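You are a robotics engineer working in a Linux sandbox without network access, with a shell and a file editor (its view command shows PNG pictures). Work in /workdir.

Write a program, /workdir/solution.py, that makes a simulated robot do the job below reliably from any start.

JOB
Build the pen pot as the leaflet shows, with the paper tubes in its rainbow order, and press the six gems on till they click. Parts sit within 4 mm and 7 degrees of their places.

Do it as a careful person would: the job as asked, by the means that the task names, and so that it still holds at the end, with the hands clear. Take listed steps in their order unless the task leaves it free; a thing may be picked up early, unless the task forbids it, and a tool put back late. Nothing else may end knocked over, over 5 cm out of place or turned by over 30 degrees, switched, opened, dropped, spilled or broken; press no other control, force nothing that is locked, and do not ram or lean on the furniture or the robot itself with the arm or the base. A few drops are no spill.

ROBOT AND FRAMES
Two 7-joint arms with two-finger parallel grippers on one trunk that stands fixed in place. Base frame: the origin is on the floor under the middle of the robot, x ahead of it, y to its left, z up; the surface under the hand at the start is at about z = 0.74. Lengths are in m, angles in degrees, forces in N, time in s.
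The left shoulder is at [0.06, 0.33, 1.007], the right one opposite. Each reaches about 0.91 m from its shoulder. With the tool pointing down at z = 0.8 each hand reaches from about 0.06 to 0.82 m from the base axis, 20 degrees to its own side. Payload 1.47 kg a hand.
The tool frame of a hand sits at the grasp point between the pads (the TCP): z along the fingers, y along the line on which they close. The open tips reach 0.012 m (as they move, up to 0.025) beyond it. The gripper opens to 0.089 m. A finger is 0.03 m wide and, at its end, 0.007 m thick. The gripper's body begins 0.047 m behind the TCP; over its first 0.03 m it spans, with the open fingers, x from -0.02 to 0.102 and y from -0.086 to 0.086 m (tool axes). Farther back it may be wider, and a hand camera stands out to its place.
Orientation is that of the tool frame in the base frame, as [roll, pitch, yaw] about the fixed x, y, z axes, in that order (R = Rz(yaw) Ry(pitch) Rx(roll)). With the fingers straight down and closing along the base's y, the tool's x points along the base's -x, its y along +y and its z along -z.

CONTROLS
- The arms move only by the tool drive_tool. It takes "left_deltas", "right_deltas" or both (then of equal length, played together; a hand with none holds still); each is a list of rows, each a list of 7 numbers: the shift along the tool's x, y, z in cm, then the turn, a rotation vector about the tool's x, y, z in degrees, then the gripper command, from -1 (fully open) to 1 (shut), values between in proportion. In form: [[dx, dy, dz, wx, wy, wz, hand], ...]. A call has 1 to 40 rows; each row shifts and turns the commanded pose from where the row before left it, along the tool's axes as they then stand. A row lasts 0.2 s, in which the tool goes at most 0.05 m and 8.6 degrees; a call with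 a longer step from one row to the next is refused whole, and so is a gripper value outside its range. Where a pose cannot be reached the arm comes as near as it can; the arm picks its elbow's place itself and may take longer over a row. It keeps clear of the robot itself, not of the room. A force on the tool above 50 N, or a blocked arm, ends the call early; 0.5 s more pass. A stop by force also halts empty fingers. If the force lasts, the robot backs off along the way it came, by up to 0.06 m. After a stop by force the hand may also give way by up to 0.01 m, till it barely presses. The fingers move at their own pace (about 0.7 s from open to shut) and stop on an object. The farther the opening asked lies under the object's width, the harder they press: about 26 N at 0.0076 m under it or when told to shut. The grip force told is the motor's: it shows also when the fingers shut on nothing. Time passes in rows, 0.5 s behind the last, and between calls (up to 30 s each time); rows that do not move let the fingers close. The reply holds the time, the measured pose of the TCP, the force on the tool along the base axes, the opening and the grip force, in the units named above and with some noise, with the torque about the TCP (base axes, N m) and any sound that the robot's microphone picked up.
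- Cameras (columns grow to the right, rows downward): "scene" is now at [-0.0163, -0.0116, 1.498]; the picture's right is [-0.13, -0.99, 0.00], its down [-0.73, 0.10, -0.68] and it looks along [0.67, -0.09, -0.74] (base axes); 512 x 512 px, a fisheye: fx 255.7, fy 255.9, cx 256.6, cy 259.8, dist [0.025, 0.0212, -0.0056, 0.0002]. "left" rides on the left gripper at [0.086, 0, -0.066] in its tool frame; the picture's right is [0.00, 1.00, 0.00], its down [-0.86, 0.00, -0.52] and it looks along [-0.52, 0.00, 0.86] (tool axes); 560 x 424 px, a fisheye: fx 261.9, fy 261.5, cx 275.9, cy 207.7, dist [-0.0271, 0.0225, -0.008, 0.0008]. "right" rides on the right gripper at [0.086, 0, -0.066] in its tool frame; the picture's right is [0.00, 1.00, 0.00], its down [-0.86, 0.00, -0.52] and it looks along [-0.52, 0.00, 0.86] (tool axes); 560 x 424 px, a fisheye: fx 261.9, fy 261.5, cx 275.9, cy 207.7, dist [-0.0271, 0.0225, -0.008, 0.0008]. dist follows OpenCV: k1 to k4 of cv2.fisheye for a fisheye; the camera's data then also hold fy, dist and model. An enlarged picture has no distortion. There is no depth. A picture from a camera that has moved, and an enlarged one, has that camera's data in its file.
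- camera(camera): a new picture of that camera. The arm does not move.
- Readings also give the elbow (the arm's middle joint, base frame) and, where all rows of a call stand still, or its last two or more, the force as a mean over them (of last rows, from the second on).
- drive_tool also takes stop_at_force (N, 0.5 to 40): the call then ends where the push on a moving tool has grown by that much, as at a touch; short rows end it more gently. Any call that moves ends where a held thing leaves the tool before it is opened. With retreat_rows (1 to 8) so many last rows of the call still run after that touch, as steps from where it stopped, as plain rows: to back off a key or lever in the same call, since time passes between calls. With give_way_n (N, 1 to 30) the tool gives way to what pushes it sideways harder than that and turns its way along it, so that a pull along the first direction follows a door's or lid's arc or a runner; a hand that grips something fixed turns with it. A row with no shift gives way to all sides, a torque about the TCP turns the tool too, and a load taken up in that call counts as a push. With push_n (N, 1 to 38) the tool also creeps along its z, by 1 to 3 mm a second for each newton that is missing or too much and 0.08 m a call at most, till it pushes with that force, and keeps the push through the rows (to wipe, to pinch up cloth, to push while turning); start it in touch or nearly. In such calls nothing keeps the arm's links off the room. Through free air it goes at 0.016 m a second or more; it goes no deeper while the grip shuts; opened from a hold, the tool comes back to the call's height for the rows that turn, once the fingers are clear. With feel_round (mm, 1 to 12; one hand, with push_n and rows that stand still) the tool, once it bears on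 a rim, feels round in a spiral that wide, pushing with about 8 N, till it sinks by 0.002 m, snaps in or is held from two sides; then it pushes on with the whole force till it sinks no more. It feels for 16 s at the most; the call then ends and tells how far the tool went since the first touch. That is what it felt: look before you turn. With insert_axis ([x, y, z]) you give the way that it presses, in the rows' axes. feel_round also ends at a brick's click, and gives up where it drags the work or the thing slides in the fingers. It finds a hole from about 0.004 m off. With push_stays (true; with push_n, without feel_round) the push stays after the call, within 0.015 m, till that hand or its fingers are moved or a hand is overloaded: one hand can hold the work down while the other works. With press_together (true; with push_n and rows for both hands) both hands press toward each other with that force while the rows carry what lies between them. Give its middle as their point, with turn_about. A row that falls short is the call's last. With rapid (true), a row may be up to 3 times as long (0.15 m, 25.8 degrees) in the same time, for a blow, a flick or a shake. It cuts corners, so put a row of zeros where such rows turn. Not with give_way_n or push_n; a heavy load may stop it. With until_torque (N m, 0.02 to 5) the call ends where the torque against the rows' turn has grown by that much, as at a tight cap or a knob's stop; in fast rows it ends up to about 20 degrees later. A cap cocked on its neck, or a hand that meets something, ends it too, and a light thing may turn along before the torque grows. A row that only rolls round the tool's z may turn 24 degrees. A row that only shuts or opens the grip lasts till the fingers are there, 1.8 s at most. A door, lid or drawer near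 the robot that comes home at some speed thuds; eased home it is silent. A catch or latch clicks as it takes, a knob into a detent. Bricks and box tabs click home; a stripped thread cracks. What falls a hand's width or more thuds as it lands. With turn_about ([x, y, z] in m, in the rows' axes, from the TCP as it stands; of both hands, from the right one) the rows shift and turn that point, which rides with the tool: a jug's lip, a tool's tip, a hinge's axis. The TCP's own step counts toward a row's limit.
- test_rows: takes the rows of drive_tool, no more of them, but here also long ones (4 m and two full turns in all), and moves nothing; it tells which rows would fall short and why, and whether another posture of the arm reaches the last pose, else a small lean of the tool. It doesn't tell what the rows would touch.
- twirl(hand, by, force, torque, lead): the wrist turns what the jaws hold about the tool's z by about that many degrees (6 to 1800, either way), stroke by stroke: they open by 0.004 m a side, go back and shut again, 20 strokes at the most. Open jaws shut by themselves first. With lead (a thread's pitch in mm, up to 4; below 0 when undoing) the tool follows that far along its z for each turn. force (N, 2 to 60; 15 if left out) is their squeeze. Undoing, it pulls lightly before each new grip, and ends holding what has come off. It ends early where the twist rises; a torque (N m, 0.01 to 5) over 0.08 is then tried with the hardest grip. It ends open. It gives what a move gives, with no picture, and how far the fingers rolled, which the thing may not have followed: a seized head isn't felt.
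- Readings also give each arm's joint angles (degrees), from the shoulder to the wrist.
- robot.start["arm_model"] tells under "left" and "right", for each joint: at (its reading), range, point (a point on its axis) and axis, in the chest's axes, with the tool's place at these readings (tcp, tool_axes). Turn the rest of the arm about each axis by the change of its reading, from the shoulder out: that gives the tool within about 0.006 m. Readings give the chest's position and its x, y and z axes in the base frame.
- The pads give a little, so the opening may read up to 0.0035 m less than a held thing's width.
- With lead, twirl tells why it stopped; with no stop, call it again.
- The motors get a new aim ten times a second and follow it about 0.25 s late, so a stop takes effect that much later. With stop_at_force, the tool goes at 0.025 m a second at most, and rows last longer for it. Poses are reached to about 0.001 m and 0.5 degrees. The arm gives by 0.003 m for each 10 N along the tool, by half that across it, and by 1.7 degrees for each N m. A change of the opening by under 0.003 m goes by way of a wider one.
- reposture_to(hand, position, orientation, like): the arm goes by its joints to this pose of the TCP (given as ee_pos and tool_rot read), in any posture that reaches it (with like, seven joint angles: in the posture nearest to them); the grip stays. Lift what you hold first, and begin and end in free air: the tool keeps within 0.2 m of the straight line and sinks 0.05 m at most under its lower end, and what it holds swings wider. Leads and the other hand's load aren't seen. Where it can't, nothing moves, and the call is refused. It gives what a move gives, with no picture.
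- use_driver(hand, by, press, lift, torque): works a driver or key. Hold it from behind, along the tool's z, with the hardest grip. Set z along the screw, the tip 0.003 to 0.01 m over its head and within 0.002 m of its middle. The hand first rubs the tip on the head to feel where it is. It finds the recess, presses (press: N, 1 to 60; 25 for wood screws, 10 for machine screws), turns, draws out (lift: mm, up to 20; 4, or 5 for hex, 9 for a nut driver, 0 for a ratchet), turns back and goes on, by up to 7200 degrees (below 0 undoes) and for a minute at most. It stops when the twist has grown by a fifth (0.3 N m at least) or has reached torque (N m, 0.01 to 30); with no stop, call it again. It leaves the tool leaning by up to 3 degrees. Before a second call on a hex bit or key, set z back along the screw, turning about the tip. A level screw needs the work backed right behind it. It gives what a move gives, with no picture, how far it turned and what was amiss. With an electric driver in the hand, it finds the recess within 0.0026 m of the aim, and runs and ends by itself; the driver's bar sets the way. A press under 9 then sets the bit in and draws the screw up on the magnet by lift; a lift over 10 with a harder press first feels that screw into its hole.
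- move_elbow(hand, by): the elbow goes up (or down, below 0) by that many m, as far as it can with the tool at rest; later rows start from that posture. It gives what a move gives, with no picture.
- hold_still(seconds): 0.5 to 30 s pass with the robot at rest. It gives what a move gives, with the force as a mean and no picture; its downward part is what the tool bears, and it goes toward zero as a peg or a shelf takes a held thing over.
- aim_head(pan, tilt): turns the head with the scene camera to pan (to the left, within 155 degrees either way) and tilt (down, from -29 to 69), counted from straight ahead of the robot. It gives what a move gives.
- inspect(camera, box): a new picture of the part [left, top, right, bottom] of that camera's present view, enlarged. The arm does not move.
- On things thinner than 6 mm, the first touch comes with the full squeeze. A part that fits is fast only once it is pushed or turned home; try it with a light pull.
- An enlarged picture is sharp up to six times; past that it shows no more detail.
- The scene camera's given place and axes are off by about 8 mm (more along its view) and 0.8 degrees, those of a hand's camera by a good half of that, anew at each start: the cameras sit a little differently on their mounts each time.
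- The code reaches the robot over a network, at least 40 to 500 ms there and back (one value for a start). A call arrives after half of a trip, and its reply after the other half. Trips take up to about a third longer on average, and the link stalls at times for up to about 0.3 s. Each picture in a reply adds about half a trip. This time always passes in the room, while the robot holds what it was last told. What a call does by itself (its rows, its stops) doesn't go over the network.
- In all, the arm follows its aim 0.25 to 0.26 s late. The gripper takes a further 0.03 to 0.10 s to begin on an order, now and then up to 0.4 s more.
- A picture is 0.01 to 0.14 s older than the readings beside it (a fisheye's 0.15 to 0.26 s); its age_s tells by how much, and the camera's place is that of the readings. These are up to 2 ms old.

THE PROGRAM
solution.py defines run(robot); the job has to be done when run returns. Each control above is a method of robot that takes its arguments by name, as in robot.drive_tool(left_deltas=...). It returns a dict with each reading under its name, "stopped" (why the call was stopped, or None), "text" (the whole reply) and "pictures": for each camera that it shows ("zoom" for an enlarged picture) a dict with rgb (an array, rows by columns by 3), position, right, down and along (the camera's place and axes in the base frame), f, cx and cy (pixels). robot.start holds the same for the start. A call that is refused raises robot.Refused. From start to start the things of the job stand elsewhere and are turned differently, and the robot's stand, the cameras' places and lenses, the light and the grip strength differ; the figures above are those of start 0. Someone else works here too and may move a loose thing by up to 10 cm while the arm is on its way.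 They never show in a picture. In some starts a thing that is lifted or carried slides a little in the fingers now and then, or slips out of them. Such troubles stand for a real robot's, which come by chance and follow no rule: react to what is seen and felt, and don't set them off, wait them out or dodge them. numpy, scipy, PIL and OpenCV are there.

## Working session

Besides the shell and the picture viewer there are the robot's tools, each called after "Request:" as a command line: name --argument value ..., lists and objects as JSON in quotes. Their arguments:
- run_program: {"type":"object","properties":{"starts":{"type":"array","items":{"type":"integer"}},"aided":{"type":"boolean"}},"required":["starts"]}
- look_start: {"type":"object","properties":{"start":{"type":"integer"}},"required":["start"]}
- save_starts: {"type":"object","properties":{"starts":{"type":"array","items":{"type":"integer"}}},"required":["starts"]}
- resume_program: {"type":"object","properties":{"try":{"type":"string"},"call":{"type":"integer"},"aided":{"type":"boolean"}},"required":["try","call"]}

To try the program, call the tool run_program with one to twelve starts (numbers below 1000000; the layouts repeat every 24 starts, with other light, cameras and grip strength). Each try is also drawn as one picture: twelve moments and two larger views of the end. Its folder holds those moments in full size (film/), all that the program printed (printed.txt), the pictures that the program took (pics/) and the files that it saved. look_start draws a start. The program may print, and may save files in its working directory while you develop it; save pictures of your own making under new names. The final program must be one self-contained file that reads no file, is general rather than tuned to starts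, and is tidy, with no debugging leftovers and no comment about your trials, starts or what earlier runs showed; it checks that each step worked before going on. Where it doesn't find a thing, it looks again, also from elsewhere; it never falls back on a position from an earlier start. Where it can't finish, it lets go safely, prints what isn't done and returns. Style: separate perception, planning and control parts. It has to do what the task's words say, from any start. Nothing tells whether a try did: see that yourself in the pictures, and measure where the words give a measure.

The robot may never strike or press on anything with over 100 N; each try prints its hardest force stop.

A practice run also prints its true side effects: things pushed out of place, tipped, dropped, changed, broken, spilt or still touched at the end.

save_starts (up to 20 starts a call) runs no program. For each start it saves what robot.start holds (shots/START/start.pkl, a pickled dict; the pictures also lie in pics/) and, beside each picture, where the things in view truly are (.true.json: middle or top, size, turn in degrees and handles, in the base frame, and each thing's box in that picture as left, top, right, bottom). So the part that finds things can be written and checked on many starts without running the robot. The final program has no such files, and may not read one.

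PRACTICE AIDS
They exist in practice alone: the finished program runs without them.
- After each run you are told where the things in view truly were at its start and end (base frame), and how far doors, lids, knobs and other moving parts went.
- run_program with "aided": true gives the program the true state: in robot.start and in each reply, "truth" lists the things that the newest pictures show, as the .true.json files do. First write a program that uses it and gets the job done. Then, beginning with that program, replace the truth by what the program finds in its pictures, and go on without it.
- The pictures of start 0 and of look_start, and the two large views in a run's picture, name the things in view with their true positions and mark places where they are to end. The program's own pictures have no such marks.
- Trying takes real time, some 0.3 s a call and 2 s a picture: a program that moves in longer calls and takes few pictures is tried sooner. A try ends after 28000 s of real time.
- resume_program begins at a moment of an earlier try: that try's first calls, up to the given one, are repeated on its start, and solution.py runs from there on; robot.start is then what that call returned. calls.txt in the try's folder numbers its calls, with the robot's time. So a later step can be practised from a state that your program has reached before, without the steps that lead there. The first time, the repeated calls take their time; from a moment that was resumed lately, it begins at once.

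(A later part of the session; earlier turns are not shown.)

```bash
cd /workdir && cat src/c_planning.py
```

```text
# ======================================================================================================
# Planning
# ======================================================================================================

# ----------------------------------------- What is known so far ---------------------------------------

class Bench:
    """The work: where the base and the leaflet stand, what is built and what still lies about."""

    def __init__(self, base, leaflet):
        self.base, self.leaflet = base, leaflet
        self.built = {}  # by step
        self.loose, self.pegs = [], []
        self.blanks = []  # guesses that a close look did not bear out
        self.hemmed_in = []  # parts that no hand could get at
        self.tried = []  # moves that were begun since a part was last built in

    @property
    def mat(self):
        return self.base.p[2]

    @property
    def steps_left(self):
        return [step for step in range(len(STEPS)) if step not in self.built]

    @property
    def steps_due(self):
        """The steps that may be done now. The tubes may go on in any order, and so may the gems."""
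        return [step for step in self.steps_left if STEPS[step][0] is STEPS[self.steps_left[0]][0]]

    @property
    def ceiling(self):
        """Hands and loads travel above this height."""
        return 0.02 + max([self.mat + RING_HEIGHT] + [part.top[2] for part in self.built.values()])

    @property
    def pot(self):
        """Points round what is built, with a margin."""
        return np.vstack([self.base(ring(BASE_RADIUS + 0.003, z)) for z in (0, BASE_HEIGHT)] + [self.base(BASE_SHELL)]
                         + [part.surroundings(0.007) for part in self.built.values()])

    def floor(self, points, margin=0.0):
        """The height of the table, the mat or the base under each point."""
        local = self.base.inverse()(points)[..., :2]
        on_mat = np.all((local > MAT_BOUNDS[0] - margin) & (local < MAT_BOUNDS[1] + margin), axis=-1)
        return self.mat - MAT_THICKNESS * ~on_mat + BASE_HEIGHT * (apart(points, self.base.p) < BASE_RADIUS + margin)

    @property
    def roof(self):
        """The height at which the next part comes to rest if it falls on the pot."""
        tops = [part.top[2] for part in self.built.values() if part.kind is not STEPS[self.steps_left[0]][0]]
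        return max(tops, default=self.mat + BASE_HEIGHT)

    def ground(self, points):
        """The height at which that part comes to rest at each point."""
        return np.where(apart(points, self.base.p) < COLLAR.radius, self.roof, self.floor(points))

    def crowds_pot(self, part):
        return apart(part.hull, self.base.p).min() < BASE_RADIUS + 0.015

    def seated(self, step):
        """The part of this step where it belongs."""
        kind, colour = STEPS[step]
        if kind is TUBE:
            seat = self.base @ Pose(PEG_CIRCLE * toward(FIRST_PEG + 30 * step) + BASE_HEIGHT * UP)
        elif kind is LINER:
            seat = self.base @ Pose(BASE_HEIGHT * UP)
        elif kind is COLLAR:
            seat = self.base @ Pose(COLLAR_SEAT * UP, turn(UP, FIRST_PEG))
        else:
            seat = Pose(self.built[COLLAR_STEP].pose(STUDS[step - COLLAR_STEP - 1]))
        return Part(kind, colour, seat)

    def before_gems(self):
        """The bench as it will be with the pot built up to the collar and the tubes' store empty."""
        bench = Bench(self.base, self.leaflet)
        bench.built = {step: self.seated(step) for step in range(COLLAR_STEP + 1)}
        bench.loose = self.known(GEM, "pink")
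        bench.pegs = self.pegs + [Part(STORE_PEG, "", part.pose) for part in self.loose if part.kind is TUBE]
        return bench

    def obstacles(self, without=None):
        """Points on the mat's rim and on everything that stands on the mat or the table."""
        parts = [part for part in (*self.built.values(), *self.loose, *self.pegs) if part is not without]
        studs = [part.pose(STUDS + STUD_HEIGHT * UP) for part in parts if part.kind is COLLAR]
        return np.vstack([self.base(BASE_SHELL), self.base(MAT_RIM), *studs] + [p.pose(p.kind.shell) for p in parts])

    def free_spots(self, part, radius):
        """Places on the mat before the base with more than this much room round them, the roomiest first."""
        spots = self.base([(x, y, 0) for x in (-0.12, -0.08) for y in np.arange(-0.3, 0.31, 0.05)])
        room = apart(spots[:, None], self.obstacles(part)).min(axis=1)
        worth = np.minimum(room, 0.07) - 0.05 * apart(spots, self.base.p) - 0.02 * apart(spots, part.middle)
        return spots[best_of(np.where(room > radius + 0.005, worth + 1, 0), spots, 0, 0.08, 4)]

    def known(self, kind, colour):
        return [part for part in self.loose if (part.kind, part.colour) == (kind, colour)]

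    def revise(self, old, new=None):
        self.loose = [part for part in self.loose if part is not old] + [new] * (new is not None)

    def notice(self, view, screens=()):
        """Bring the list of loose parts up to date with a picture. Screens are things that block the view."""
        view = view.without([self.pot, self.leaflet.corners, *screens])
        loose = []
        for (kind, colour), count in Counter(STEPS[step] for step in self.steps_left).items():
            unseen = [part for part in self.known(kind, colour) if not view.has_in_sight(part, self.loose)]
            settled = unseen + [part for part in self.blanks if (part.kind, part.colour) == (kind, colour)]
            found = find_parts(view, kind, colour, self.mat)
            found = [on_floor(view.camera, part, self.floor(part.middle)) for part in found]
            found = [part for part in found if self.within_bounds(part) and not explained(view, part, settled, 0.01)]
            loose += sorted(unseen + found, key=lambda part: -part.score)[:count]
        self.loose = loose

    def notice_on_pot(self, view, like):
        """Add a missing part of this kind and colour, if the picture shows one on the pot or against it."""
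        kind, colour = like.kind, like.colour
        if len(self.known(kind, colour)) < sum(STEPS[step] == (kind, colour) for step in self.steps_left):
            found = find_parts(self.singling_out(view, like), kind, colour, self.roof)
            reach = BASE_RADIUS + kind.height / 2 if kind is TUBE else COLLAR.radius
            self.loose += [part for part in found if part.score > 0.15 and apart(part.middle, self.base.p) < reach][:1]

    def singling_out(self, view, part):
        """The view without the pixels of other parts, which may hide this one or be taken for it."""
        others = [*self.built.values(), *(other for other in self.loose if other.colour != part.colour)]
        return view.without(parts=[other for other in others if other.kind is not COLLAR])

    def within_bounds(self, part):
        x, y, _ = self.base.inverse()(part.middle)
        return -0.25 < x < 0.3 and abs(y) < 0.6 and self.leaflet.clearance(part.middle) > -0.01


# ------------------------------------------- Hands and arms -------------------------------------------

SHOULDERS = {"left": np.array([0.06, 0.33, 1.007]), "right": np.array([0.06, -0.33, 1.007])}
UPPER_ARM, FOREARM, WRIST_OFFSET, HAND_LENGTH = 0.298, 0.351, 0.076, 0.247
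LONGEST_STRETCH = 0.635
FINGER = 0.015  # half its width
WIDE_OPEN = 0.089


def attitude(bearing, lean):
    """Fingers down, with the camera's side toward the bearing and the tips leaning that way."""
    return turn(UP, bearing) @ turn(LEFT, -lean) * (1, -1, -1)


def twist_of(side, tool):
    """How far the hand's bearing is from the direction in which the arm reaches out."""
    return wrap(heading(tool.R[:, 1]) + 90 - heading(tool.p - SHOULDERS[side]))


def tip_reach(opening):
    """How far the fingertips stand out beyond the TCP."""
    return float(np.interp(opening, [0.025, 0.043, 0.06, 0.075, WIDE_OPEN], [0.0252, 0.0238, 0.0212, 0.0175, 0.0125]))


@lru_cache
def hand_boxes(opening):
    """The hand as boxes in the tool frame, each by its limits in x, y and z: fingertips first, wrist last."""
    tip, gap = tip_reach(opening), opening / 2
    finger = [(0.007, -0.013, 0), (0.016, -0.040, -0.013), (0.030, -0.055, -0.040)]
    boxes = [[(-FINGER, FINGER), sorted((side * gap, side * (gap + thick))), (tip + back, tip + front)]
             for thick, back, front in finger for side in (-1, 1)]
    knuckles = max(gap + 0.046, 0.057)
    return np.array(boxes + [
        [(-0.027, 0.027), (-knuckles, knuckles), (-0.080, tip - 0.052)],
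        [(-0.060, 0.043), (-0.056, 0.056), (-0.140, -0.073)],
        [(0.060, 0.111), (-0.019, 0.019), (-0.100, -0.049)],
        [(-0.048, 0.048), (-0.053, 0.053), (-0.290, -0.140)]])


@lru_cache
def hand_corners(opening):
    return np.array([list(product(*box)) for box in hand_boxes(opening)])


def wrist_of(side, tool):
    joint = tool.p - HAND_LENGTH * tool.axis
    outward = joint - SHOULDERS[side]
    return joint - WRIST_OFFSET * unit(outward - (outward @ tool.axis) * tool.axis)


def stretch_of(side, tool):
    return np.linalg.norm(wrist_of(side, tool) - SHOULDERS[side])


def excess(value, limit, scale):
    return (max(value - limit, 0) / scale) ** 2


def bend_of(side, tool):
    """The angle between forearm and hand. Where it passes through zero, the wrist turns over."""
    reach = wrist_of(side, tool) - SHOULDERS[side]
    stretch = np.linalg.norm(reach)
    at_wrist = math.acos(min((FOREARM ** 2 + stretch ** 2 - UPPER_ARM ** 2) / (2 * FOREARM * stretch), 1))
    return angle_between(reach, tool.axis) - math.degrees(at_wrist) - 13


def strain(side, tool):
    """How awkward this pose is for the arm; it climbs steeply toward the limits and is infinite beyond them."""
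    wrist = wrist_of(side, tool)
    reach = wrist - SHOULDERS[side]
    stretch, twist = np.linalg.norm(reach), abs(twist_of(side, tool))
    if not 0.24 < stretch < LONGEST_STRETCH + 0.008 or twist > 132 or wrist[0] < 0.2:
        return math.inf
    bend, across = bend_of(side, tool), -heading(reach) * np.sign(SHOULDERS[side][1])
    if bend < 5:
        return math.inf
    return (excess(stretch, 0.58, 0.04) + excess(stretch, LONGEST_STRETCH - 0.005, 0.002) + excess(-stretch, -0.34, 0.06)
            + excess(-bend, -30, 7) + excess(across, 46, 4) + (twist / 100) ** 2 + excess(twist, 120, 3)
            + excess(180 - tool.tilt, 50, 12))


def gap_between(boxes, points):
    outside = np.maximum(np.maximum(boxes[..., 0] - points[:, None], points[:, None] - boxes[..., 1]), 0)
    return math.sqrt(np.sum(outside ** 2, axis=-1).min(initial=1))


def clearance(bench, side, tool, opening, points):
    """The gap between the hand and the nearest of the points, the leaflet and the floor."""
    corners = tool(hand_corners(opening))
    over_floor = corners[..., 2] - bench.floor(corners, 0.002)
    if over_floor.min() < 0.001:
        return 0.0
    near = (apart(points, tool.p) < 0.3) & (points[:, 2] > corners[..., 2].min() - 0.0015)
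    wrist = wrist_of(side, tool)
    return min(gap_between(hand_boxes(opening), tool.inverse()(points[near])), over_floor[6:].min(),
               bench.leaflet.clearance(corners).min() - 0.005, wrist[2] - bench.mat - 0.07,
               np.linalg.norm(points - wrist, axis=1).min() - 0.07)


def lowest_of(tool, opening):
    return tool(hand_corners(opening))[..., 2].min()


def cruising(bench, tool, opening, load=None):
    """The pose raised, where need be, until the hand and its load are above everything on the table."""
    lowest = lowest_of(tool, opening)
    if load:
        lowest = min(lowest, load.at(tool @ load.pose).lowest)
    return tool.shifted(max(bench.ceiling - lowest, 0) * UP)


def hovering(tool, opening, part):
    """The pose raised until the fingertips are a little above the part."""
    return tool.shifted((part.hull[:, 2].max() + 0.022 - lowest_of(tool, opening)) * UP)


def drawn_in(bench, side, tool, opening):
    """The pose brought back toward the shoulder until it is within reach and clear of the leaflet."""
    back = 0.005 * toward(heading(SHOULDERS[side] - tool.p))
    for _ in range(60):
        if (stretch_of(side, tool) < LONGEST_STRETCH
                and bench.leaflet.clearance(tool(hand_corners(opening))).min() > 0.008):
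            break
        tool = tool.shifted(back)
    return tool


def eased(side, tool):
    """The pose with the hand brought toward the vertical until the wrist is in no danger of turning over."""
    while bend_of(side, tool) < 20 and tool.tilt < 175:
        tool = Pose(tool.p, turn(unit(np.cross(UP, tool.axis)), 3) @ tool.R)
    return tool


def crossing(bench, side, start, end, opening, load):
    """Poses that lead from one pose to another over everything, without winding up the wrist."""
    bearings = [twist_of(side, pose) + heading(pose.p - SHOULDERS[side]) for pose in (start, end)]
    first, last = (turn(UP, -bearing) @ pose.R for bearing, pose in zip(bearings, (start, end)))
    leaning = turn_between(first, last)
    angle = math.hypot(bearings[1] - bearings[0], np.linalg.norm(leaning))
    count = math.ceil(max(np.linalg.norm(end.p - start.p) / 0.04, angle / 7.5, 1))
    poses = [Pose(start.p + s * (end.p - start.p), turn(UP, np.interp(s, (0, 1), bearings)) @ first @ turn(leaning, s))
             for s in np.arange(1, count) / count]
    return [drawn_in(bench, side, cruising(bench, eased(side, pose), opening, load), opening) for pose in poses] + [end]


def viewpoint(bench, side, mount, target, twist=0, lean=25, drop=0.0):
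    """A pose of the open hand from which its camera sees the target; as far below the ceiling as is safe."""
    points = bench.obstacles()
    for slant, depth in product(range(lean, -16, -5), np.linspace(drop, 0, 1 + round(drop / 0.02))):
        R = attitude(heading(target - SHOULDERS[side]) + twist, slant)
        tool = cruising(bench, Pose(target, R), WIDE_OPEN).shifted(-depth * UP)
        camera = tool @ mount
        aimed_at = camera.p + camera.axis * (target[2] - camera.p[2]) / camera.axis[2]
        tool = drawn_in(bench, side, tool.shifted(target - aimed_at), WIDE_OPEN)
        if bend_of(side, tool) > 22 and (not depth or clearance(bench, side, tool, WIDE_OPEN, points) > 0.025):
            break
    return tool


def vantage_points(bench, side, mount, part):
    """Up to three poses, well apart, from which the hand's camera has a clear view of the part."""
    points, chosen = bench.obstacles(part) - part.middle, []
    for twist, lean in ((-70, 0), (70, 0), (0, 25), (0, -10), (-100, 25), (100, 25), (-70, 45), (70, 45)):
        tool = viewpoint(bench, side, mount, part.middle, twist, lean, 0.08)
        ray = unit((tool @ mount).p - part.middle)
        in_the_way = np.linalg.norm(points - np.maximum(dot(points, ray), 0.04) * ray, axis=1).min() < 0.015
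        if not in_the_way and strain(side, tool) < 20 and all(angle_between(ray, other) > 20 for _, other in chosen):
            chosen.append((tool, ray))
    return sorted([tool for tool, _ in chosen[:3]], key=lambda tool: twist_of(side, tool))


def nearer_side(point):
    return "left" if point[1] > 0 else "right"


# ----------------------------------------------- Grips ------------------------------------------------

@dataclass(frozen=True)
class Hold:
    """How a kind of part is held."""
    level: float  # the height on the standing part from which the pads bear downward
    depth: float  # how far the fingers reach below that level
    width: float  # the opening when it is held
    wide: float  # the opening to take it
    loose: float  # the opening to let go of it
    aside: float = 0.0  # from the TCP to the part's axis, along the line on which the fingers close


HOLDS = {
    TUBE: Hold(TUBE.height, 0.012, 0.014, 0.034, 0.022),
    LINER: Hold(LINER.height, 0.013, 0.0425, 0.064, 0.056),
    COLLAR: Hold(COLLAR.height, 0.0135, 0.0335, 0.046, 0.046, 0.0264),  # by its wall, one finger in the bore
    GEM: Hold(0.009, 0.007, 0.014, 0.028, 0.020),
}
SLIDE = 0.0165  # tubes and the liner slide the last bit by themselves: the fingers do not fit into the ring
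AWKWARD = 14  # a move that costs more is better made in two
RESTING_TILTS = {  # the stages by which a fallen part is righted, the last first; a gem falls the rest of each
    TUBE: ((0, 180), (90,)), LINER: ((0,), (90,)), COLLAR: ((0,),), GEM: ((0, 15, 30), (75, 90, 100), (130,)),
}


@dataclass
class Move:
    side: str
    pick: Pose
    opening: float
    goals: list
    cost: float

    def resembles(self, side, pick):
        return side == self.side and apart(pick.p, self.pick.p) < 0.03 and np.trace(pick.R.T @ self.pick.R) > 2.8


def pad_point(lean, depth, centred, opening):
    """The point between the pads that lies this far above their lowest corner, well inside their edges."""
    sin, cos = abs(math.sin(math.radians(lean))), math.cos(math.radians(lean))
    slope = max(sin / cos, 1e-6)
    if centred:
        along = (min(2 * FINGER * cos, depth / slope) - depth * slope) / 2
    else:
        along = np.clip(0.3 * depth / slope, 0.003, FINGER * cos)
    x = along * cos + depth * sin - FINGER
    return np.array([x if lean >= 0 else -x, 0, tip_reach(opening) - depth * cos + along * sin])


def squared_up(part):
    """The part in a frame that suits the planner: quite upright, or with a level y axis where it lies."""
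    if not part.stands:
        return part.at(Pose(part.pose.p, turn(UP, heading(part.pose.axis)) @ turn(LEFT, part.pose.tilt)))
    if part.kind is COLLAR:
        return part
    held = np.array([0, 0, HOLDS[part.kind].level])
    R = tipped_to(part.pose.axis) if part.pose.tilt > 4 else np.eye(3)
    return part.at(Pose(part.pose(held) - R @ held, R))


def standing_picks(part):
    """Poses in which a hand may take the part by its top, each with a measure of how little it is liked."""
    kind, hold = part.kind, HOLDS[part.kind]
    frame, held = tipped_to(part.pose.axis), part.pose((0, 0, hold.level))
    for bearing, lean, aside in product(range(-180, 180, 15), range(-24, 49, 6), {hold.aside, -hold.aside}):
        depth = min(hold.depth, 0.007 + abs(lean) / 3000) if kind is COLLAR else hold.depth
        R = frame @ attitude(bearing, lean)
        pad = pad_point(lean, depth, kind is COLLAR, hold.width) + aside * LEFT
        yield Pose(held - R @ pad, R), ((lean - 8) / 20) ** 2
        if kind is not COLLAR and lean in (0, 12, 24):  # with the pads' edges only, where it stands close to something
            for x in (-0.011, 0.011):
                yield Pose(held - R @ (x, 0, tip_reach(hold.width) - depth), R), 6 + (lean / 20) ** 2


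def fallen_picks(part):
    """The same for a part that lies. It is best taken squarely across its axis, with much of it between the pads."""
    kind, hold = part.kind, HOLDS[part.kind]
    tip, spine = tip_reach(hold.width), part.pose(np.linspace((0, 0, 0), (0, 0, hold.level), 60))
    shell, palm = part.pose(kind.shell), hand_boxes(hold.width)[6:]
    if kind is GEM:
        places, enough = product([0.0045], np.linspace(-0.012, 0.012, 5), (0.003, 0.005, 0.008)), 0.008
    else:
        places, enough = product(np.linspace(0.007, 0.088, 5), (-0.011, 0, 0.011), (0.004, 0.01)), 0.01
    square = [attitude(heading(part.pose.axis) + bearing, lean)
              for bearing, lean in product(range(0, 360, 20), range(-30, 56, 5))]
    for (level, x, inset), R in product(places, [R for R in square if abs(R[:, 1] @ part.pose.axis) < 0.5]):
        pick = Pose(part.pose((0, 0, level)) - R @ (x, 0, tip - inset), R)
        across, _, along = pick.inverse()(spine).T
        covered = hold.level * np.mean(ramp(np.minimum(FINGER - np.abs(across), tip - along), 0.002, 0.003))
        if covered > enough / 3 and gap_between(palm, pick.inverse()(shell)) > 0.003:
            yield pick, excess(-covered, -enough, enough / 4) + R[2, 0] ** 2 + (R[:, 1] @ part.pose.axis / 0.14) ** 2


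def following(pick, before, after):
    """The pick pose for a part that proves to stand a little differently."""
    held = (0, 0, HOLDS[after.kind].level)
    hinge = np.cross(before.pose.axis, after.pose.axis)
    swing = turn(unit(hinge), angle_between(before.pose.axis, after.pose.axis))
    return Pose(after.pose(held) + swing @ (pick.p - before.pose(held)), swing @ pick.R)


def pinched(kind, grip):
    """The point on the axis of a held part, in the part's frame, that lies between the pads."""
    return np.clip((0.02 * UP - grip.p) @ grip.axis, 0, kind.height) * UP


def gripped(tool, part):
    """The part's pose in the tool's frame once the fingers have drawn it into their middle and squared it."""
    grip = tool.inverse() @ squared_up(part).pose
    point, axis = pinched(part.kind, grip), unit(grip.axis * (1, 0, 1))
    side = unit(np.cross(axis, grip.R[:, 0])) if part.kind is COLLAR else math.copysign(1, grip.R[1, 1]) * LEFT
    R = np.column_stack([np.cross(side, axis), side, axis])
    held = grip(point)
    held[1] = math.copysign(HOLDS[part.kind].aside, held[1])
    return Pose(held - R @ point, R)


def release_poses(bench, step):
    """Where the part of this step is let go, at all turns at which it looks the same."""
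    part = bench.seated(step)
    pose = part.pose.shifted(SLIDE * (part.kind in (TUBE, LINER)) * UP)
    return [pose @ Pose(R=turn(UP, angle)) for angle in range(0, 360, 60 if part.kind is COLLAR else 15)]


def resting_poses(bench, part):
    """Sets of poses on free spots of the mat, the best first: upright, or lying so that the next grip can right it."""
    kind, judge = part.kind, Judge(bench, part.kind, part)

    def handy(pose):
        R = attitude(heading(pose.axis) + 180, 45)
        pick = Pose(part.at(pose).middle + 0.003 * UP - R @ pad_point(45, 0.005, True, HOLDS[kind].width), R)
        return min(judge.cost(side, pick, HOLDS[kind].wide, pick.inverse() @ pose) for side in SHOULDERS) < 5

    for tilts in ((0,),) if part.stands else RESTING_TILTS[kind]:
        poses = []
        spots = bench.free_spots(part, kind.height / 2 if tilts[0] else kind.radius + 0.01)
        for spot, tilt, angle in product(spots, tilts, range(0, 360, 15)):
            R = turn(UP, angle) @ turn(LEFT, tilt)
            pose = Pose(spot + rest_height(kind, R[:, 2]) * UP - R[:, 2] * kind.height / 2, R)
            if not tilts[0] or handy(pose):
                poses.append(pose)
        yield poses


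class Judge:
    """Rates poses of a hand that takes a part or puts it down."""

    def __init__(self, bench, kind, without):
        self.bench, self.kind, self.points, self.costs = bench, kind, bench.obstacles(without), {}

    def cost(self, side, tool, opening, grip):
        key = side, opening, *np.round(tool.p, 4), *np.round(tool.R[:, :2].ravel(), 3)
        if key not in self.costs:
            cost = strain(side, tool)
            if cost < math.inf:
                cost = max(cost, strain(side, cruising(self.bench, tool, opening, Part(self.kind, "", grip))))
            if cost < math.inf:
                gap = clearance(self.bench, side, tool, opening, self.points)
                cost += excess(-gap, -0.012, 0.004) + excess(-gap, -0.003, 0.0005) if gap > 0.001 else math.inf
            self.costs[key] = cost
        return self.costs[key]

    def best_goal(self, side, tool, grip, goals, limit=math.inf):
        """The cost and the goal, or None, to which a hand that is at tool can best bring its load.

        Where the fingertips would meet the mat before the load does, the load has to fall the rest.
        """
        opening, ungrip, best = HOLDS[self.kind].loose, grip.inverse(), None
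        for goal in goals:
            place = goal @ ungrip
            drop = max(self.bench.mat + 0.0015 - place(hand_corners(opening)[0])[:, 2].min(), 0)
            cost = (drop / 0.002) ** 2 + (1 - place.R[:, 1] @ tool.R[:, 1]) / 2
            if cost < limit and place.axis[2] < 0.1:
                cost += self.cost(side, place.shifted(drop * UP), opening, grip)
                if cost < limit:
                    limit, best = cost, goal
        return limit, best


class Planner:
    """Finds moves for one part, from the present poses of the hands. Grips that were tried in vain come last."""

    def __init__(self, bench, part, hands):
        self.bench, self.part, self.judge, self.picks = bench, part, Judge(bench, part.kind, part), []
        part, hold = squared_up(part), HOLDS[part.kind]
        picks = standing_picks(part) if part.stands else fallen_picks(part)
        for (pick, dislike), (side, tool) in product(picks, hands.items()):
            cost, opening = min((self.judge.cost(side, pick, opening, pick.inverse() @ part.pose) + tight, opening)
                                for opening, tight in ((hold.wide, 0), (hold.loose, 5)))
            if cost < math.inf:
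                way = apart(pick.p, tool.p) / 0.5 + np.linalg.norm(turn_between(tool.R, pick.R)) / 100
                tried = sum(move.resembles(side, pick) for move in bench.tried)
                self.picks.append(Move(side, pick, opening, [], cost + dislike + way + 3 * tried))
        self.picks.sort(key=lambda move: move.cost)

    def move_to(self, goals, limit=AWKWARD):
        """The easiest way to take the part to one of the goals with one grip; None if all cost more than the limit."""
        best = None
        for move in self.picks:
            if move.cost > limit - 0.3:
                break
            cost, goal = self.judge.best_goal(move.side, move.pick, gripped(move.pick, self.part), goals, limit - move.cost)
            if goal:
                best = replace(move, goals=goals, cost=move.cost + cost)
                limit = best.cost
        return best

    def next_move(self, goals):
        """A move to one of the goals or, where one grip won't do, to a pose on the way there; None without room."""
        move = self.part.stands and self.move_to(goals)
        if move or not self.picks:
            return move or None
        stages = list(resting_poses(self.bench, self.part))
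        ways = (self.move_to(poses, self.picks[0].cost + more) for more in (10, 40) for poses in stages)
        return next(filter(None, ways), None)
```

```bash
cd /workdir && cat src/d_control.py
```

```text
# ======================================================================================================
# Control
# ======================================================================================================

CAMERA_MOUNT = Pose((0.0863, 0, -0.0664), np.array([[0, 1, 0], [-0.8563, 0, -0.5165], [-0.5165, 0, 0.8563]]).T)
PARKING = {"left": Pose((0.26, 0.45, 1.1), attitude(-15, 20)), "right": Pose((0.26, -0.45, 1.1), attitude(15, 20))}
PARKED_JOINTS = [-18, -62, -15, 143, 0, 84, -42]  # the arms' joints count as mirror images
TABLE_HEIGHT = 0.74


class Rig:
    """The robot's controls, with the newest readings."""

    def __init__(self, robot):
        self.robot, self.readings, self.snaps = robot, dict(robot.start), 0

    def call(self, control, **arguments):
        try:
            reply = getattr(self.robot, control)(**arguments)
        except self.robot.Refused as refusal:
            raise Trouble(f"{control} was refused: {refusal}") from refusal
        self.readings.update(reply)
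        self.snaps += any(line.startswith("heard") and "snap" in line for line in reply["text"].splitlines())
        return reply

    def enlarge(self, name, lens, camera, points):
        """An enlarged picture that takes in the points, as far as the camera sees them."""
        size = np.array(lens["rgb"].shape[1::-1])
        pixels = fisheye_pixels(lens, camera, points).clip(0, size)
        half = np.clip(np.ptp(pixels, axis=0).max() / 2, size[0] / 12, size[1] / 2)
        middle = np.clip((pixels.min(axis=0) + pixels.max(axis=0)) / 2, half, size - half)
        box = [int(edge) for edge in (*(middle - half), *(middle + half))]
        return self.call("inspect", camera=name, box=box)["pictures"]["zoom"]


def camera_of(picture):
    return Pose(picture["position"], np.column_stack([picture["right"], picture["down"], picture["along"]]))


class Head:
    def __init__(self, rig):
        self.rig = rig

    def look(self, pan=0, tilt=52):
        """The table before the robot in one sharp picture of standard brightness."""
        self.rig.call("aim_head", pan=pan, tilt=tilt)
        plain = self.rig.call("camera", camera="scene")["pictures"]["scene"]
        strips = Pose(R=turn(UP, pan))([[(x, y + side, TABLE_HEIGHT) for x in (0.28, 0.95) for side in (-0.22, 0.22)]
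                                        for y in (-0.4, 0, 0.4)])
        pictures = [self.rig.enlarge("scene", plain, camera_of(plain), strip) for strip in strips]
        tiles = [View(p["rgb"].astype(np.float32), camera_of(p), p["f"], (p["cx"], p["cy"])) for p in pictures]
        view = stitch(tiles, np.vstack([*strips, *(strips + 0.06 * UP)]), 1000)
        return view.tinted(150 / np.median(view.rgb[..., 1][view.rgb[..., 1] > 0]))


class Arm:
    """An arm with its hand and camera. The load is the part that it holds, posed in the tool's frame."""

    def __init__(self, rig, side):
        self.rig, self.side = rig, side
        self.lens, self.mount, self.gains = rig.robot.start["pictures"][side], CAMERA_MOUNT, 1.0
        self.aim, self.asked, self.load, self.parked = self.pose, WIDE_OPEN, None, False

    @property
    def pose(self):
        R = Rotation.from_euler("xyz", self.rig.readings[self.side + "_tool_rot"], degrees=True).as_matrix()
        return Pose(self.rig.readings[self.side + "_ee_pos"], R)

    @property
    def opening(self):
        return round(self.rig.readings[self.side + "_opening"], 3)

    @property
    def held(self):
        return self.load.at(self.pose @ self.load.pose)

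    @property
    def fingers(self):
        """The pieces of the hand that show in its own camera."""
        return list(self.pose(hand_corners(self.opening)[:7]))

    def look(self, points):
        picture = self.rig.enlarge(self.side, self.lens, self.pose @ self.mount, points)
        rgb = picture["rgb"].astype(np.float32)
        return View(rgb, self.pose @ self.mount, picture["f"], (picture["cx"], picture["cy"]), self.pose).tinted(self.gains)

    def rows_to(self, target, pace):
        spin = turn_between(self.aim.R, target.R)
        count = math.ceil(max(np.linalg.norm(target.p - self.aim.p) / pace, np.linalg.norm(spin) / 8.4, 1))
        shifts = [(target.p - self.aim.p) / count @ self.aim.R @ turn(spin, i / count) for i in range(count)]
        self.aim = target
        return [[*map(float, 100 * shift), *map(float, spin / count), 1 - 2 * self.asked / WIDE_OPEN] for shift in shifts]

    @property
    def astray(self):
        return (np.linalg.norm(self.pose.p - self.aim.p) > 0.006
                or np.linalg.norm(turn_between(self.aim.R, self.pose.R)) > 3)

    def drive(self, poses, pace, **options):
        """Send the rows that lead through the poses. Returns why they were stopped, or None."""
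        rows = [row for pose in poses for row in self.rows_to(pose, pace)]
        self.parked = False
        for first in range(0, len(rows), 40):
            stopped = self.rig.call("drive_tool", **{self.side + "_deltas": rows[first:first + 40]}, **options)["stopped"]
            if stopped:
                self.aim = self.pose
                return stopped
        return None

    def follow(self, poses, pace=0.045, rest=2, **options):
        """Drive through the poses, at most pace a row, and rest. Returns whether a touch stopped the hand."""
        poses, guarded = [*poses] + [poses[-1]] * rest, "stop_at_force" in options
        stopped = self.drive(poses, pace, **options)
        if self.load and self.asked == 0 and self.opening < HOLDS[self.load.kind].width / 2:
            stopped = "the held thing left the tool"
        if stopped and "left the tool" in stopped:
            lost, self.load = self.load, None
            if lost:
                raise Trouble(f"the {lost} slipped out of the fingers")
            stopped = self.drive(poses, pace, **options)
        if guarded and stopped:
            return True
        if self.astray:
            stopped = self.drive([self.aim] * 4, pace)
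        if stopped or self.astray:
            self.aim = self.pose
            raise Trouble(f"the {self.side} arm did not get through: {stopped or 'it fell short'}")
        # The arm's own aim cannot be read: the one kept here leans toward where the arm is found to be.
        self.aim = Pose((self.aim.p + self.pose.p) / 2, self.aim.R @ turn(turn_between(self.aim.R, self.pose.R), 0.5))
        return False

    def travel(self, bench, target, opening=None):
        """Go up, across and down; the fingers take the new opening on the way."""
        widest = max(self.opening, opening or 0)
        start, end = (cruising(bench, pose, widest, self.load) for pose in (self.aim, target))
        rising = [start, start] * bool(start.p[2] > self.aim.p[2] + 0.002)
        if rising and opening and opening != self.asked:
            self.follow(rising, rest=0)
            rising = []
        self.asked = opening or self.asked
        sinking = [end, target] * bool(end.p[2] > target.p[2] + 0.002)
        self.follow(rising + crossing(bench, self.side, start, end, widest, self.load) + sinking)

    def reach(self, target, pace, **options):
        """Move straight there, and again while the readings put the hand off. Returns whether a touch stopped it."""
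        for _ in range(3):
            if self.follow([target], pace, **options):
                return True
            if np.linalg.norm(self.pose.p - target.p) < 0.0012:
                break
        return False

    def bring(self, goal, pace=0.03, **options):
        """Move straight until the load has this pose."""
        return self.follow([goal @ self.load.pose.inverse()], pace, **options)

    def ease_to(self, goal):
        """The same with care, where nothing should be in the way."""
        if self.bring(goal, 0.005, stop_at_force=6):
            raise Trouble(f"something is in the way of the {self.load}")

    def line_up(self, goal, pace=0.03, within=0.0005):
        """Bring the load there, and again while the readings put its foot off to the side."""
        for _ in range(4):
            self.bring(goal, pace)
            if apart(self.held.pose.p, goal.p) < within:
                break

    def grip(self, opening):
        self.asked = opening
        self.drive([self.aim] * 2, 1)

    def rise(self, by):
        self.follow([self.aim.shifted(by * UP)])

    def park(self, bench=None):
        """Take the hand out of the way of the other and of the head's view."""
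        if self.parked:
            return
        if bench:
            self.follow([cruising(bench, self.aim, self.opening, self.load)], rest=0)
            with suppress(Trouble):
                self.follow([drawn_in(bench, self.side, self.aim.shifted(0.06 * UP), self.opening)], rest=0)
        target = PARKING[self.side]
        self.rig.call("reposture_to", hand=self.side, position=target.p.tolist(), like=PARKED_JOINTS,
                      orientation=Rotation.from_matrix(target.R).as_euler("xyz", degrees=True).tolist())
        self.aim, self.parked = self.pose, True
```

```bash
cd /workdir && cat src/e_job.py
```

```text
# ======================================================================================================
# The job
# ======================================================================================================

CALIBRATION_VIEWS = ((-70, 15, 0.0), (-45, 40, 0.0), (0, 25, 0.08), (70, 15, 0.06), (0, 5, 0.06))  # twist, lean, drop
NUDGES = np.vstack([np.zeros((2, 3)), ring(1.0, 0, 6)[[0, 3, 1, 4, 2, 5]]])
SEAT_PLAY = {  # how far a seated part may lie from its place: three shifts, three turns
    TUBE: [0.001, 0.001, 0.001, 1.5, 1.5, 0], LINER: [0.001, 0.001, 0.001, 1, 1, 0],
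    COLLAR: [0.002, 0.002, 0.001, 1, 1, 3], GEM: [0.001, 0.001, 0.0005, 1, 1, 0],
}


class Builder:
    def __init__(self, robot):
        self.rig = Rig(robot)
        self.head = Head(self.rig)
        self.arms = {side: Arm(self.rig, side) for side in SHOULDERS}
        self.bench, self.head_error = None, None
        self.step, self.taken = 0, None  # the step in hand, and its part as it lay

    def planner(self, part):
        return Planner(self.bench, part, {side: arm.aim for side, arm in self.arms.items()})

    def use(self, side):
        """This arm, with the other out of its way."""
        for arm in self.arms.values():
            if arm.side != side:
                arm.park(self.bench)
        return self.arms.get(side)

    # ------------------------------------------- Looking ----------------------------------------------

    def overview(self):
        """The head's picture of the table in standard colours, and where it shows the base."""
        self.use(None)
        for pan, tilt in ((0, 52), (20, 47), (-20, 47), (0, 58)):
            view = self.head.look(pan, tilt)
            base = find_base(view, TABLE_HEIGHT + MAT_THICKNESS)
            if base is not None:
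                view = view.tinted(white_balance(view, base))
                beads, centre = find_beads(view, base)
                return view, centre if len(beads) > BEAD_COUNT / 3 else base
        raise Trouble("the base is nowhere to be seen")

    def set_up(self):
        """Find everything with the head; then measure the base, and with it the errors of all cameras."""
        view, base = self.overview()
        leaflet = find_leaflet(view, base) or Leaflet(Pose(base + 0.135 * AHEAD), 0.3)
        self.bench = Bench(Pose(base), leaflet)
        self.bench.notice(view)
        shots = [shot for side in ("left", "right") for shot in self.bead_pictures(self.use(side))]
        mounts, self.bench.base, misfit = calibrate(shots, dict.fromkeys(self.arms, CAMERA_MOUNT), self.bench.base.p)
        if misfit > 0.0004:
            raise Trouble("the pictures of the base do not agree")
        for side, arm in self.arms.items():
            arm.mount = mounts[side]
            arm.gains = np.median([white_balance(v, self.bench.base.p) for s, v, _ in shots if s == side], axis=0)
        self.head_error = self.bench.base.p - base
        view.camera = view.camera.shifted(self.head_error)
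        self.bench.leaflet.foot = leaflet.foot.shifted(self.head_error)
        self.bench.loose = []
        self.bench.notice(view)

    def bead_pictures(self, arm):
        bench, shots, middle = self.bench, [], self.bench.base.p
        for twist, lean, drop in CALIBRATION_VIEWS:
            view = self.look_over(arm, middle, 0.068 if shots else 0.085, twist, lean, drop)
            pixels, centre = find_beads(view, middle)
            if len(pixels) > BEAD_COUNT / 3:
                shots.append((arm.side, view, pixels))
                middle = centre
        if len(shots) < 3:
            raise Trouble(f"the {arm.side} hand's camera does not show the base well")
        return shots

    def survey(self):
        self.use(None)
        view = self.head.look()
        view.camera = view.camera.shifted(self.head_error)
        self.bench.notice(view.tinted(white_balance(view, self.bench.base.p)))

    def look_over(self, arm, place, radius, *stance):
        """Bring the open hand to where its camera sees the place, and take a picture."""
        arm.travel(self.bench, viewpoint(self.bench, arm.side, arm.mount, place, *stance), WIDE_OPEN)
        return arm.look(place + ring(radius))

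    def locate(self, kind, colour):
        """The loose parts of this kind. Where none is known, the head looks again, and then the hands."""
        bench = self.bench
        if not bench.known(kind, colour):
            self.survey()
        places = [bench.base((x, y, 0)) for y in (-0.38, -0.13, 0.13, 0.38) for x in (-0.15, 0.08)[::int(np.sign(y))]]
        for place in places + places:
            if bench.known(kind, colour):
                break
            arm = self.use(nearer_side(place))
            bench.notice(self.look_over(arm, place, 0.16), arm.fingers)
            if place is places[-1]:
                bench.blanks = []
        if not bench.known(kind, colour):
            raise Trouble(f"no {Part(kind, colour, Pose())} is to be found")
        return bench.known(kind, colour)

    def glance(self, part, goals):
        """Look at the part's neighbourhood from above. Returns the part as it is seen from there."""
        bench, move = self.bench, part.stands and self.planner(part).move_to(goals)
        arm = self.use(move.side if move else nearer_side(part.middle))
        if move:
            arm.travel(bench, cruising(bench, move.pick, move.opening), move.opening)
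            view = arm.look(part.pose.p + ring(0.14))
        else:
            view = self.look_over(arm, part.middle, 0.14)
        bench.notice(view, arm.fingers)
        near = [other for other in bench.known(part.kind, part.colour) if apart(other.middle, part.middle) < 0.12]
        return min(near or [part], key=lambda other: apart(other.middle, part.middle))

    def examine(self, part):
        """Measure a part that may lie in any way, from several sides. Returns None where it is not there."""
        side = nearer_side(part.middle)
        arm, views = self.use(side), []
        for tool in vantage_points(self.bench, side, arm.mount, part):
            arm.travel(self.bench, tool, WIDE_OPEN)
            views.append(self.bench.singling_out(arm.look(part.surroundings(0.025)), part))
        return measure_fallen(views, part) if views and part.kind is not COLLAR else None

    # ---------------------------------------- Taking and leaving --------------------------------------

    def choose(self):
        """The step to do next and the easiest part for it. One that crowds the pot goes first, a hemmed-in one last."""
        bench = self.bench
        for step in sorted(bench.steps_due, key=lambda step: not any(map(bench.crowds_pot, bench.known(*STEPS[step])))):
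            goals = release_poses(bench, step)
            parts = [part for part in self.locate(*STEPS[step])
                     if all(apart(part.middle, other.middle) > 0.015 for other in bench.hemmed_in)]

            def effort(part):
                move = part.stands and self.planner(part).move_to(goals)
                return not bench.crowds_pot(part), part.score < 0.3, move.cost if move else AWKWARD

            if parts:
                return step, min(parts, key=effort) if len(parts) > 1 else parts[0]
        bench.hemmed_in = []
        return self.choose()

    def approach(self, part, goals):
        """Come over the part until a close look agrees with the plan. Returns the part and the move."""
        bench, part, examined = self.bench, self.glance(part, goals), False
        for _ in range(5):
            move, seen = (examined or part.stands) and self.planner(part).next_move(goals), None
            if move:
                arm = self.use(move.side)
                arm.travel(bench, hovering(move.pick, move.opening, part), move.opening)
                view = bench.singling_out(arm.look(part.surroundings(0.016)), part)
                if examined and overlap(view, part, patch_seen(view, part)) > 0.4:
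                    return part, move
                seen = sight(view, part, bench.ground)
            elif examined:
                bench.hemmed_in.append(part)
                raise Trouble(f"there is no room to take the {part}")
            examined, seen = not seen, seen or self.examine(part)
            bench.revise(part, seen)
            if not seen:
                bench.blanks.append(part)
                raise Trouble(f"the {part} is not where it was seen")
            before, after, part = squared_up(part), squared_up(seen), seen
            if not examined and apart(before.middle, after.middle) < 0.005 and before.pose.axis @ after.pose.axis > 0.996:
                return part, replace(move, pick=following(move.pick, before, after))
        raise Trouble(f"the {part} does not stay put")

    def fetch(self, part, goals):
        """Take the part. Returns the arm and the goals that it can be brought to."""
        part, move = self.approach(part, goals)
        arm = self.arms[move.side]
        self.bench.tried.append(move)
        if arm.reach(move.pick, 0.005, stop_at_force=6):
            raise Trouble(f"the fingers met something on their way to the {part}")
        arm.grip(0)
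        self.bench.revise(part)
        if abs(arm.opening - HOLDS[part.kind].width) > 0.0035 or arm.pose.p[2] > move.pick.p[2] + 0.003:
            arm.grip(move.opening)
            raise Trouble(f"the fingers did not close on the {part} as they should")
        arm.load, self.taken = part.at(gripped(arm.pose, part)), squared_up(part)
        if part.kind is TUBE and part.stands and not self.bench.crowds_pot(part):
            self.bench.pegs.append(Part(STORE_PEG, "", part.pose))
        return arm, move.goals

    def check_load(self, arm):
        """Measure how the load sits in the fingers."""
        held = arm.held
        view = arm.look(held.surroundings(0.012))
        seen = measure_held(view, held, held.pose(pinched(held.kind, arm.load.pose)))
        if seen.score > 0.45:
            arm.load = seen.at(view.tool.inverse() @ seen.pose)

    def goal_for(self, arm, goals):
        """The handiest of the goals for the load as it is held, or None. Each grip is a little deeper or shallower."""
        judge = Judge(self.bench, arm.load.kind, None)
        ways = [judge.best_goal(arm.side, arm.aim, arm.load.pose.shifted(slack * UP), goals)
                for slack in (0, 0.002)]
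        return min(ways, key=lambda way: way[0])[1]

    def carry(self, arm, goals, aside=np.zeros(3)):
        """Bring the load over one of the goals, or this much beside it, and return that goal."""
        for _ in range(3):
            grip, goal = arm.load.pose, self.goal_for(arm, goals)
            if not goal:
                break
            arm.travel(self.bench, cruising(self.bench, goal.shifted(aside) @ grip.inverse(), arm.opening, arm.load))
            self.check_load(arm)
            if np.abs(arm.load.hull - arm.load.at(grip).hull).max() < 0.003:
                return goal
        raise Trouble(f"the {arm.load} sits badly in the fingers")

    def let_go(self, arm):
        """Open the fingers and lift them off. Returns the part as it was held."""
        part, arm.load = arm.held, None
        arm.grip(HOLDS[part.kind].loose)
        arm.rise(0.04)
        return part

    def put_down(self, arm, goal):
        """Lower the load till it, or a fingertip, touches; let go, and note where it has come to rest."""
        arm.bring(goal.shifted(0.025 * UP))
        arm.bring(goal.shifted(-0.008 * UP), 0.002, stop_at_force=3)
        part = self.let_go(arm)
        if part.pose.tilt > 170 or part.pose.tilt < 45:
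            part = part_about(part.kind, part.colour, part.middle, UP, 1.0)
            part = sight(arm.look(part.surroundings(0.03)), part, self.bench.floor) or part
        self.bench.revise(None, part)

    def set_down(self, arm, goals):
        self.put_down(arm, self.carry(arm, goals))

    def empty_hands(self):
        """Put what the hands hold on a free spot or, failing that, back where it was."""
        for arm in self.arms.values():
            for goals in resting_poses(self.bench, self.taken) if arm.load else ():
                with suppress(Trouble):
                    if arm.load:
                        self.set_down(arm, goals)
            if arm.load:
                arm.travel(self.bench, cruising(self.bench, self.bench.tried[-1].pick, arm.opening, arm.load))
                self.put_down(arm, self.bench.tried[-1].pick @ arm.load.pose)

    # ------------------------------------------- Building ---------------------------------------------

    def lower(self, arm, goal, rise, force):
        """Lower the load from this far over the goal, trying a little to each side while it is held up."""
        for way in NUDGES:
            aim = goal.shifted(0.0015 * way)
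            arm.line_up(aim.shifted(rise * UP), 0.004)
            arm.bring(aim.shifted(-0.001 * UP), 0.005, stop_at_force=force)
            if arm.held.pose.p[2] < goal.p[2] + 0.0025:
                return
            arm.rise(goal.p[2] + rise - arm.held.pose.p[2])
            self.check_load(arm)
        raise Trouble(f"the {arm.load} will not go down")

    def verify(self, arm, step):
        """Look whether the part of this step sits where it belongs, and if so count it as built."""
        expected = self.bench.seated(step)
        view = arm.look(expected.surroundings(0.01))
        seen = measure_at(view, expected, SEAT_PLAY[expected.kind], 0.003)
        good = seen.score > 0.5 and np.linalg.norm(seen.top - expected.top) < 0.004 and shows_colour(view, seen)
        if good:
            self.bench.built[step] = seen
        return good

    def leave_in_place(self, arm):
        part = self.let_go(arm)
        if not self.verify(arm, self.step):
            raise Trouble(f"the {part} is not in its place")

    def fit_tube(self, arm, goals):
        """Come in from outside the ring, so as not to land on a neighbour, and go down on the peg."""
        outward = 0.013 * toward(heading(goals[0].p - self.bench.base.p))
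        rise = PEG_HEIGHT - BASE_HEIGHT - SLIDE + 0.005
        goal = self.carry(arm, goals, outward)
        arm.ease_to(goal.shifted(outward + rise * UP))
        self.lower(arm, goal, rise, 4)
        self.leave_in_place(arm)

    def fit_liner(self, arm, goals):
        self.lower(arm, self.carry(arm, goals), TUBE.height - SLIDE + 0.006, 6)
        self.leave_in_place(arm)

    def fit_collar(self, arm, goals):
        self.lower(arm, self.carry(arm, goals), RING_HEIGHT - COLLAR_SEAT + 0.005, 8)
        self.leave_in_place(arm)

    def check_collar(self, arm):
        """The collar has some play on the tubes, so it is measured anew for each gem."""
        collar = self.bench.built[COLLAR_STEP]
        view = arm.look(collar.surroundings(0.006))
        seen = fit_outline([view], collar, [0.002, 0.002, 0.0003, 0.3, 0.3, 1.5])
        if seen.score < 0.35 and not shows_colour(view, collar):
            raise Trouble("the collar is not in its place")
        if seen.score > 0.35:
            collar.pose = seen.pose

    def fit_gem(self, arm, goals):
        """Press the gem on its stud. One that stays on top of the stud tells by that how deep it sits in the hand."""
        snaps = self.rig.snaps
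        goal = self.carry(arm, goals, 0.034 * UP)
        for way in NUDGES:
            self.check_collar(arm)
            aim = Pose(self.bench.seated(self.step).pose.p + 0.0012 * way, goal.R)
            arm.ease_to(aim.shifted(0.009 * UP))
            arm.line_up(aim.shifted((STUD_HEIGHT + 0.0015) * UP), 0.003)
            touched = arm.bring(aim.shifted(-0.009 * UP), 0.001, stop_at_force=7)
            if self.rig.snaps > snaps:
                self.leave_in_place(arm)
                return
            contact = arm.pose
            arm.rise(0.03)
            self.check_load(arm)
            gem = arm.load.at(contact @ arm.load.pose)
            if touched and abs(gem.pose.p[2] - aim.p[2] - STUD_HEIGHT) > 0.001:
                gem = on_floor(contact @ arm.mount, gem, aim.p[2] + STUD_HEIGHT)
                arm.load = gem.at(contact.inverse() @ gem.pose)
        raise Trouble("the gem will not click on")

    def gem_in_the_way(self):
        """A gem that the pot, once it stands, would keep the hands from; or None."""
        later = self.bench.before_gems()
        goals = release_poses(later, COLLAR_STEP + 1)
        near = [gem for gem in later.loose if apart(gem.middle, later.base.p) < 0.13]
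        return next((gem for gem in near if not Planner(later, gem, PARKING).move_to(goals, 6)), None)

    def go_on(self):
        """Bring one part to its place, or a stage nearer to it."""
        gem = not self.bench.built and len(self.bench.tried) < 5 and self.gem_in_the_way()
        if gem:
            self.set_down(*self.fetch(gem, []))
            return
        self.step, part = self.choose()
        goals = release_poses(self.bench, self.step)
        arm, reachable = self.fetch(part, goals)
        fit = {TUBE: self.fit_tube, LINER: self.fit_liner, COLLAR: self.fit_collar, GEM: self.fit_gem}[part.kind]
        (fit if reachable is goals else self.set_down)(arm, reachable)

    def recover(self):
        """Empty the hands, see whether the part has come to its place or on the pot, and look at the table afresh."""
        self.empty_hands()
        self.use(None)
        if self.step in self.bench.steps_left:
            top = self.bench.seated(self.step).top
            arm = self.use(nearer_side(top))
            view = self.look_over(arm, top, 0.1, 0, 10)
            if not self.verify(arm, self.step) and self.taken:
                self.bench.notice_on_pot(view, self.taken)
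        self.survey()

    @property
    def steps_left(self):
        return self.bench.steps_left if self.bench else range(len(STEPS))

    def build(self):
        """Work through the steps; give up after many goes in a row that build nothing in."""
        goes, troubled = 0, False
        while self.steps_left and goes < 24:
            goes, before = goes + 1, len(self.steps_left)
            try:
                (self.set_up if self.head_error is None else self.recover if troubled else self.go_on)()
                troubled = False
            except Trouble as trouble:
                print(f"{trouble}; trying again")
                troubled = True
            if len(self.steps_left) < before:
                goes, self.bench.tried = 0, []

    def stand_back(self):
        with suppress(Trouble):
            self.empty_hands()
        with suppress(Trouble):
            self.use(None)


def run(robot):
    builder = Builder(robot)
    builder.build()
    builder.stand_back()
    if builder.steps_left:
        print("Not done: " + ", ".join(str(Part(*STEPS[step], Pose())) for step in builder.steps_left))
    else:
        print("The pen pot is built.")
```

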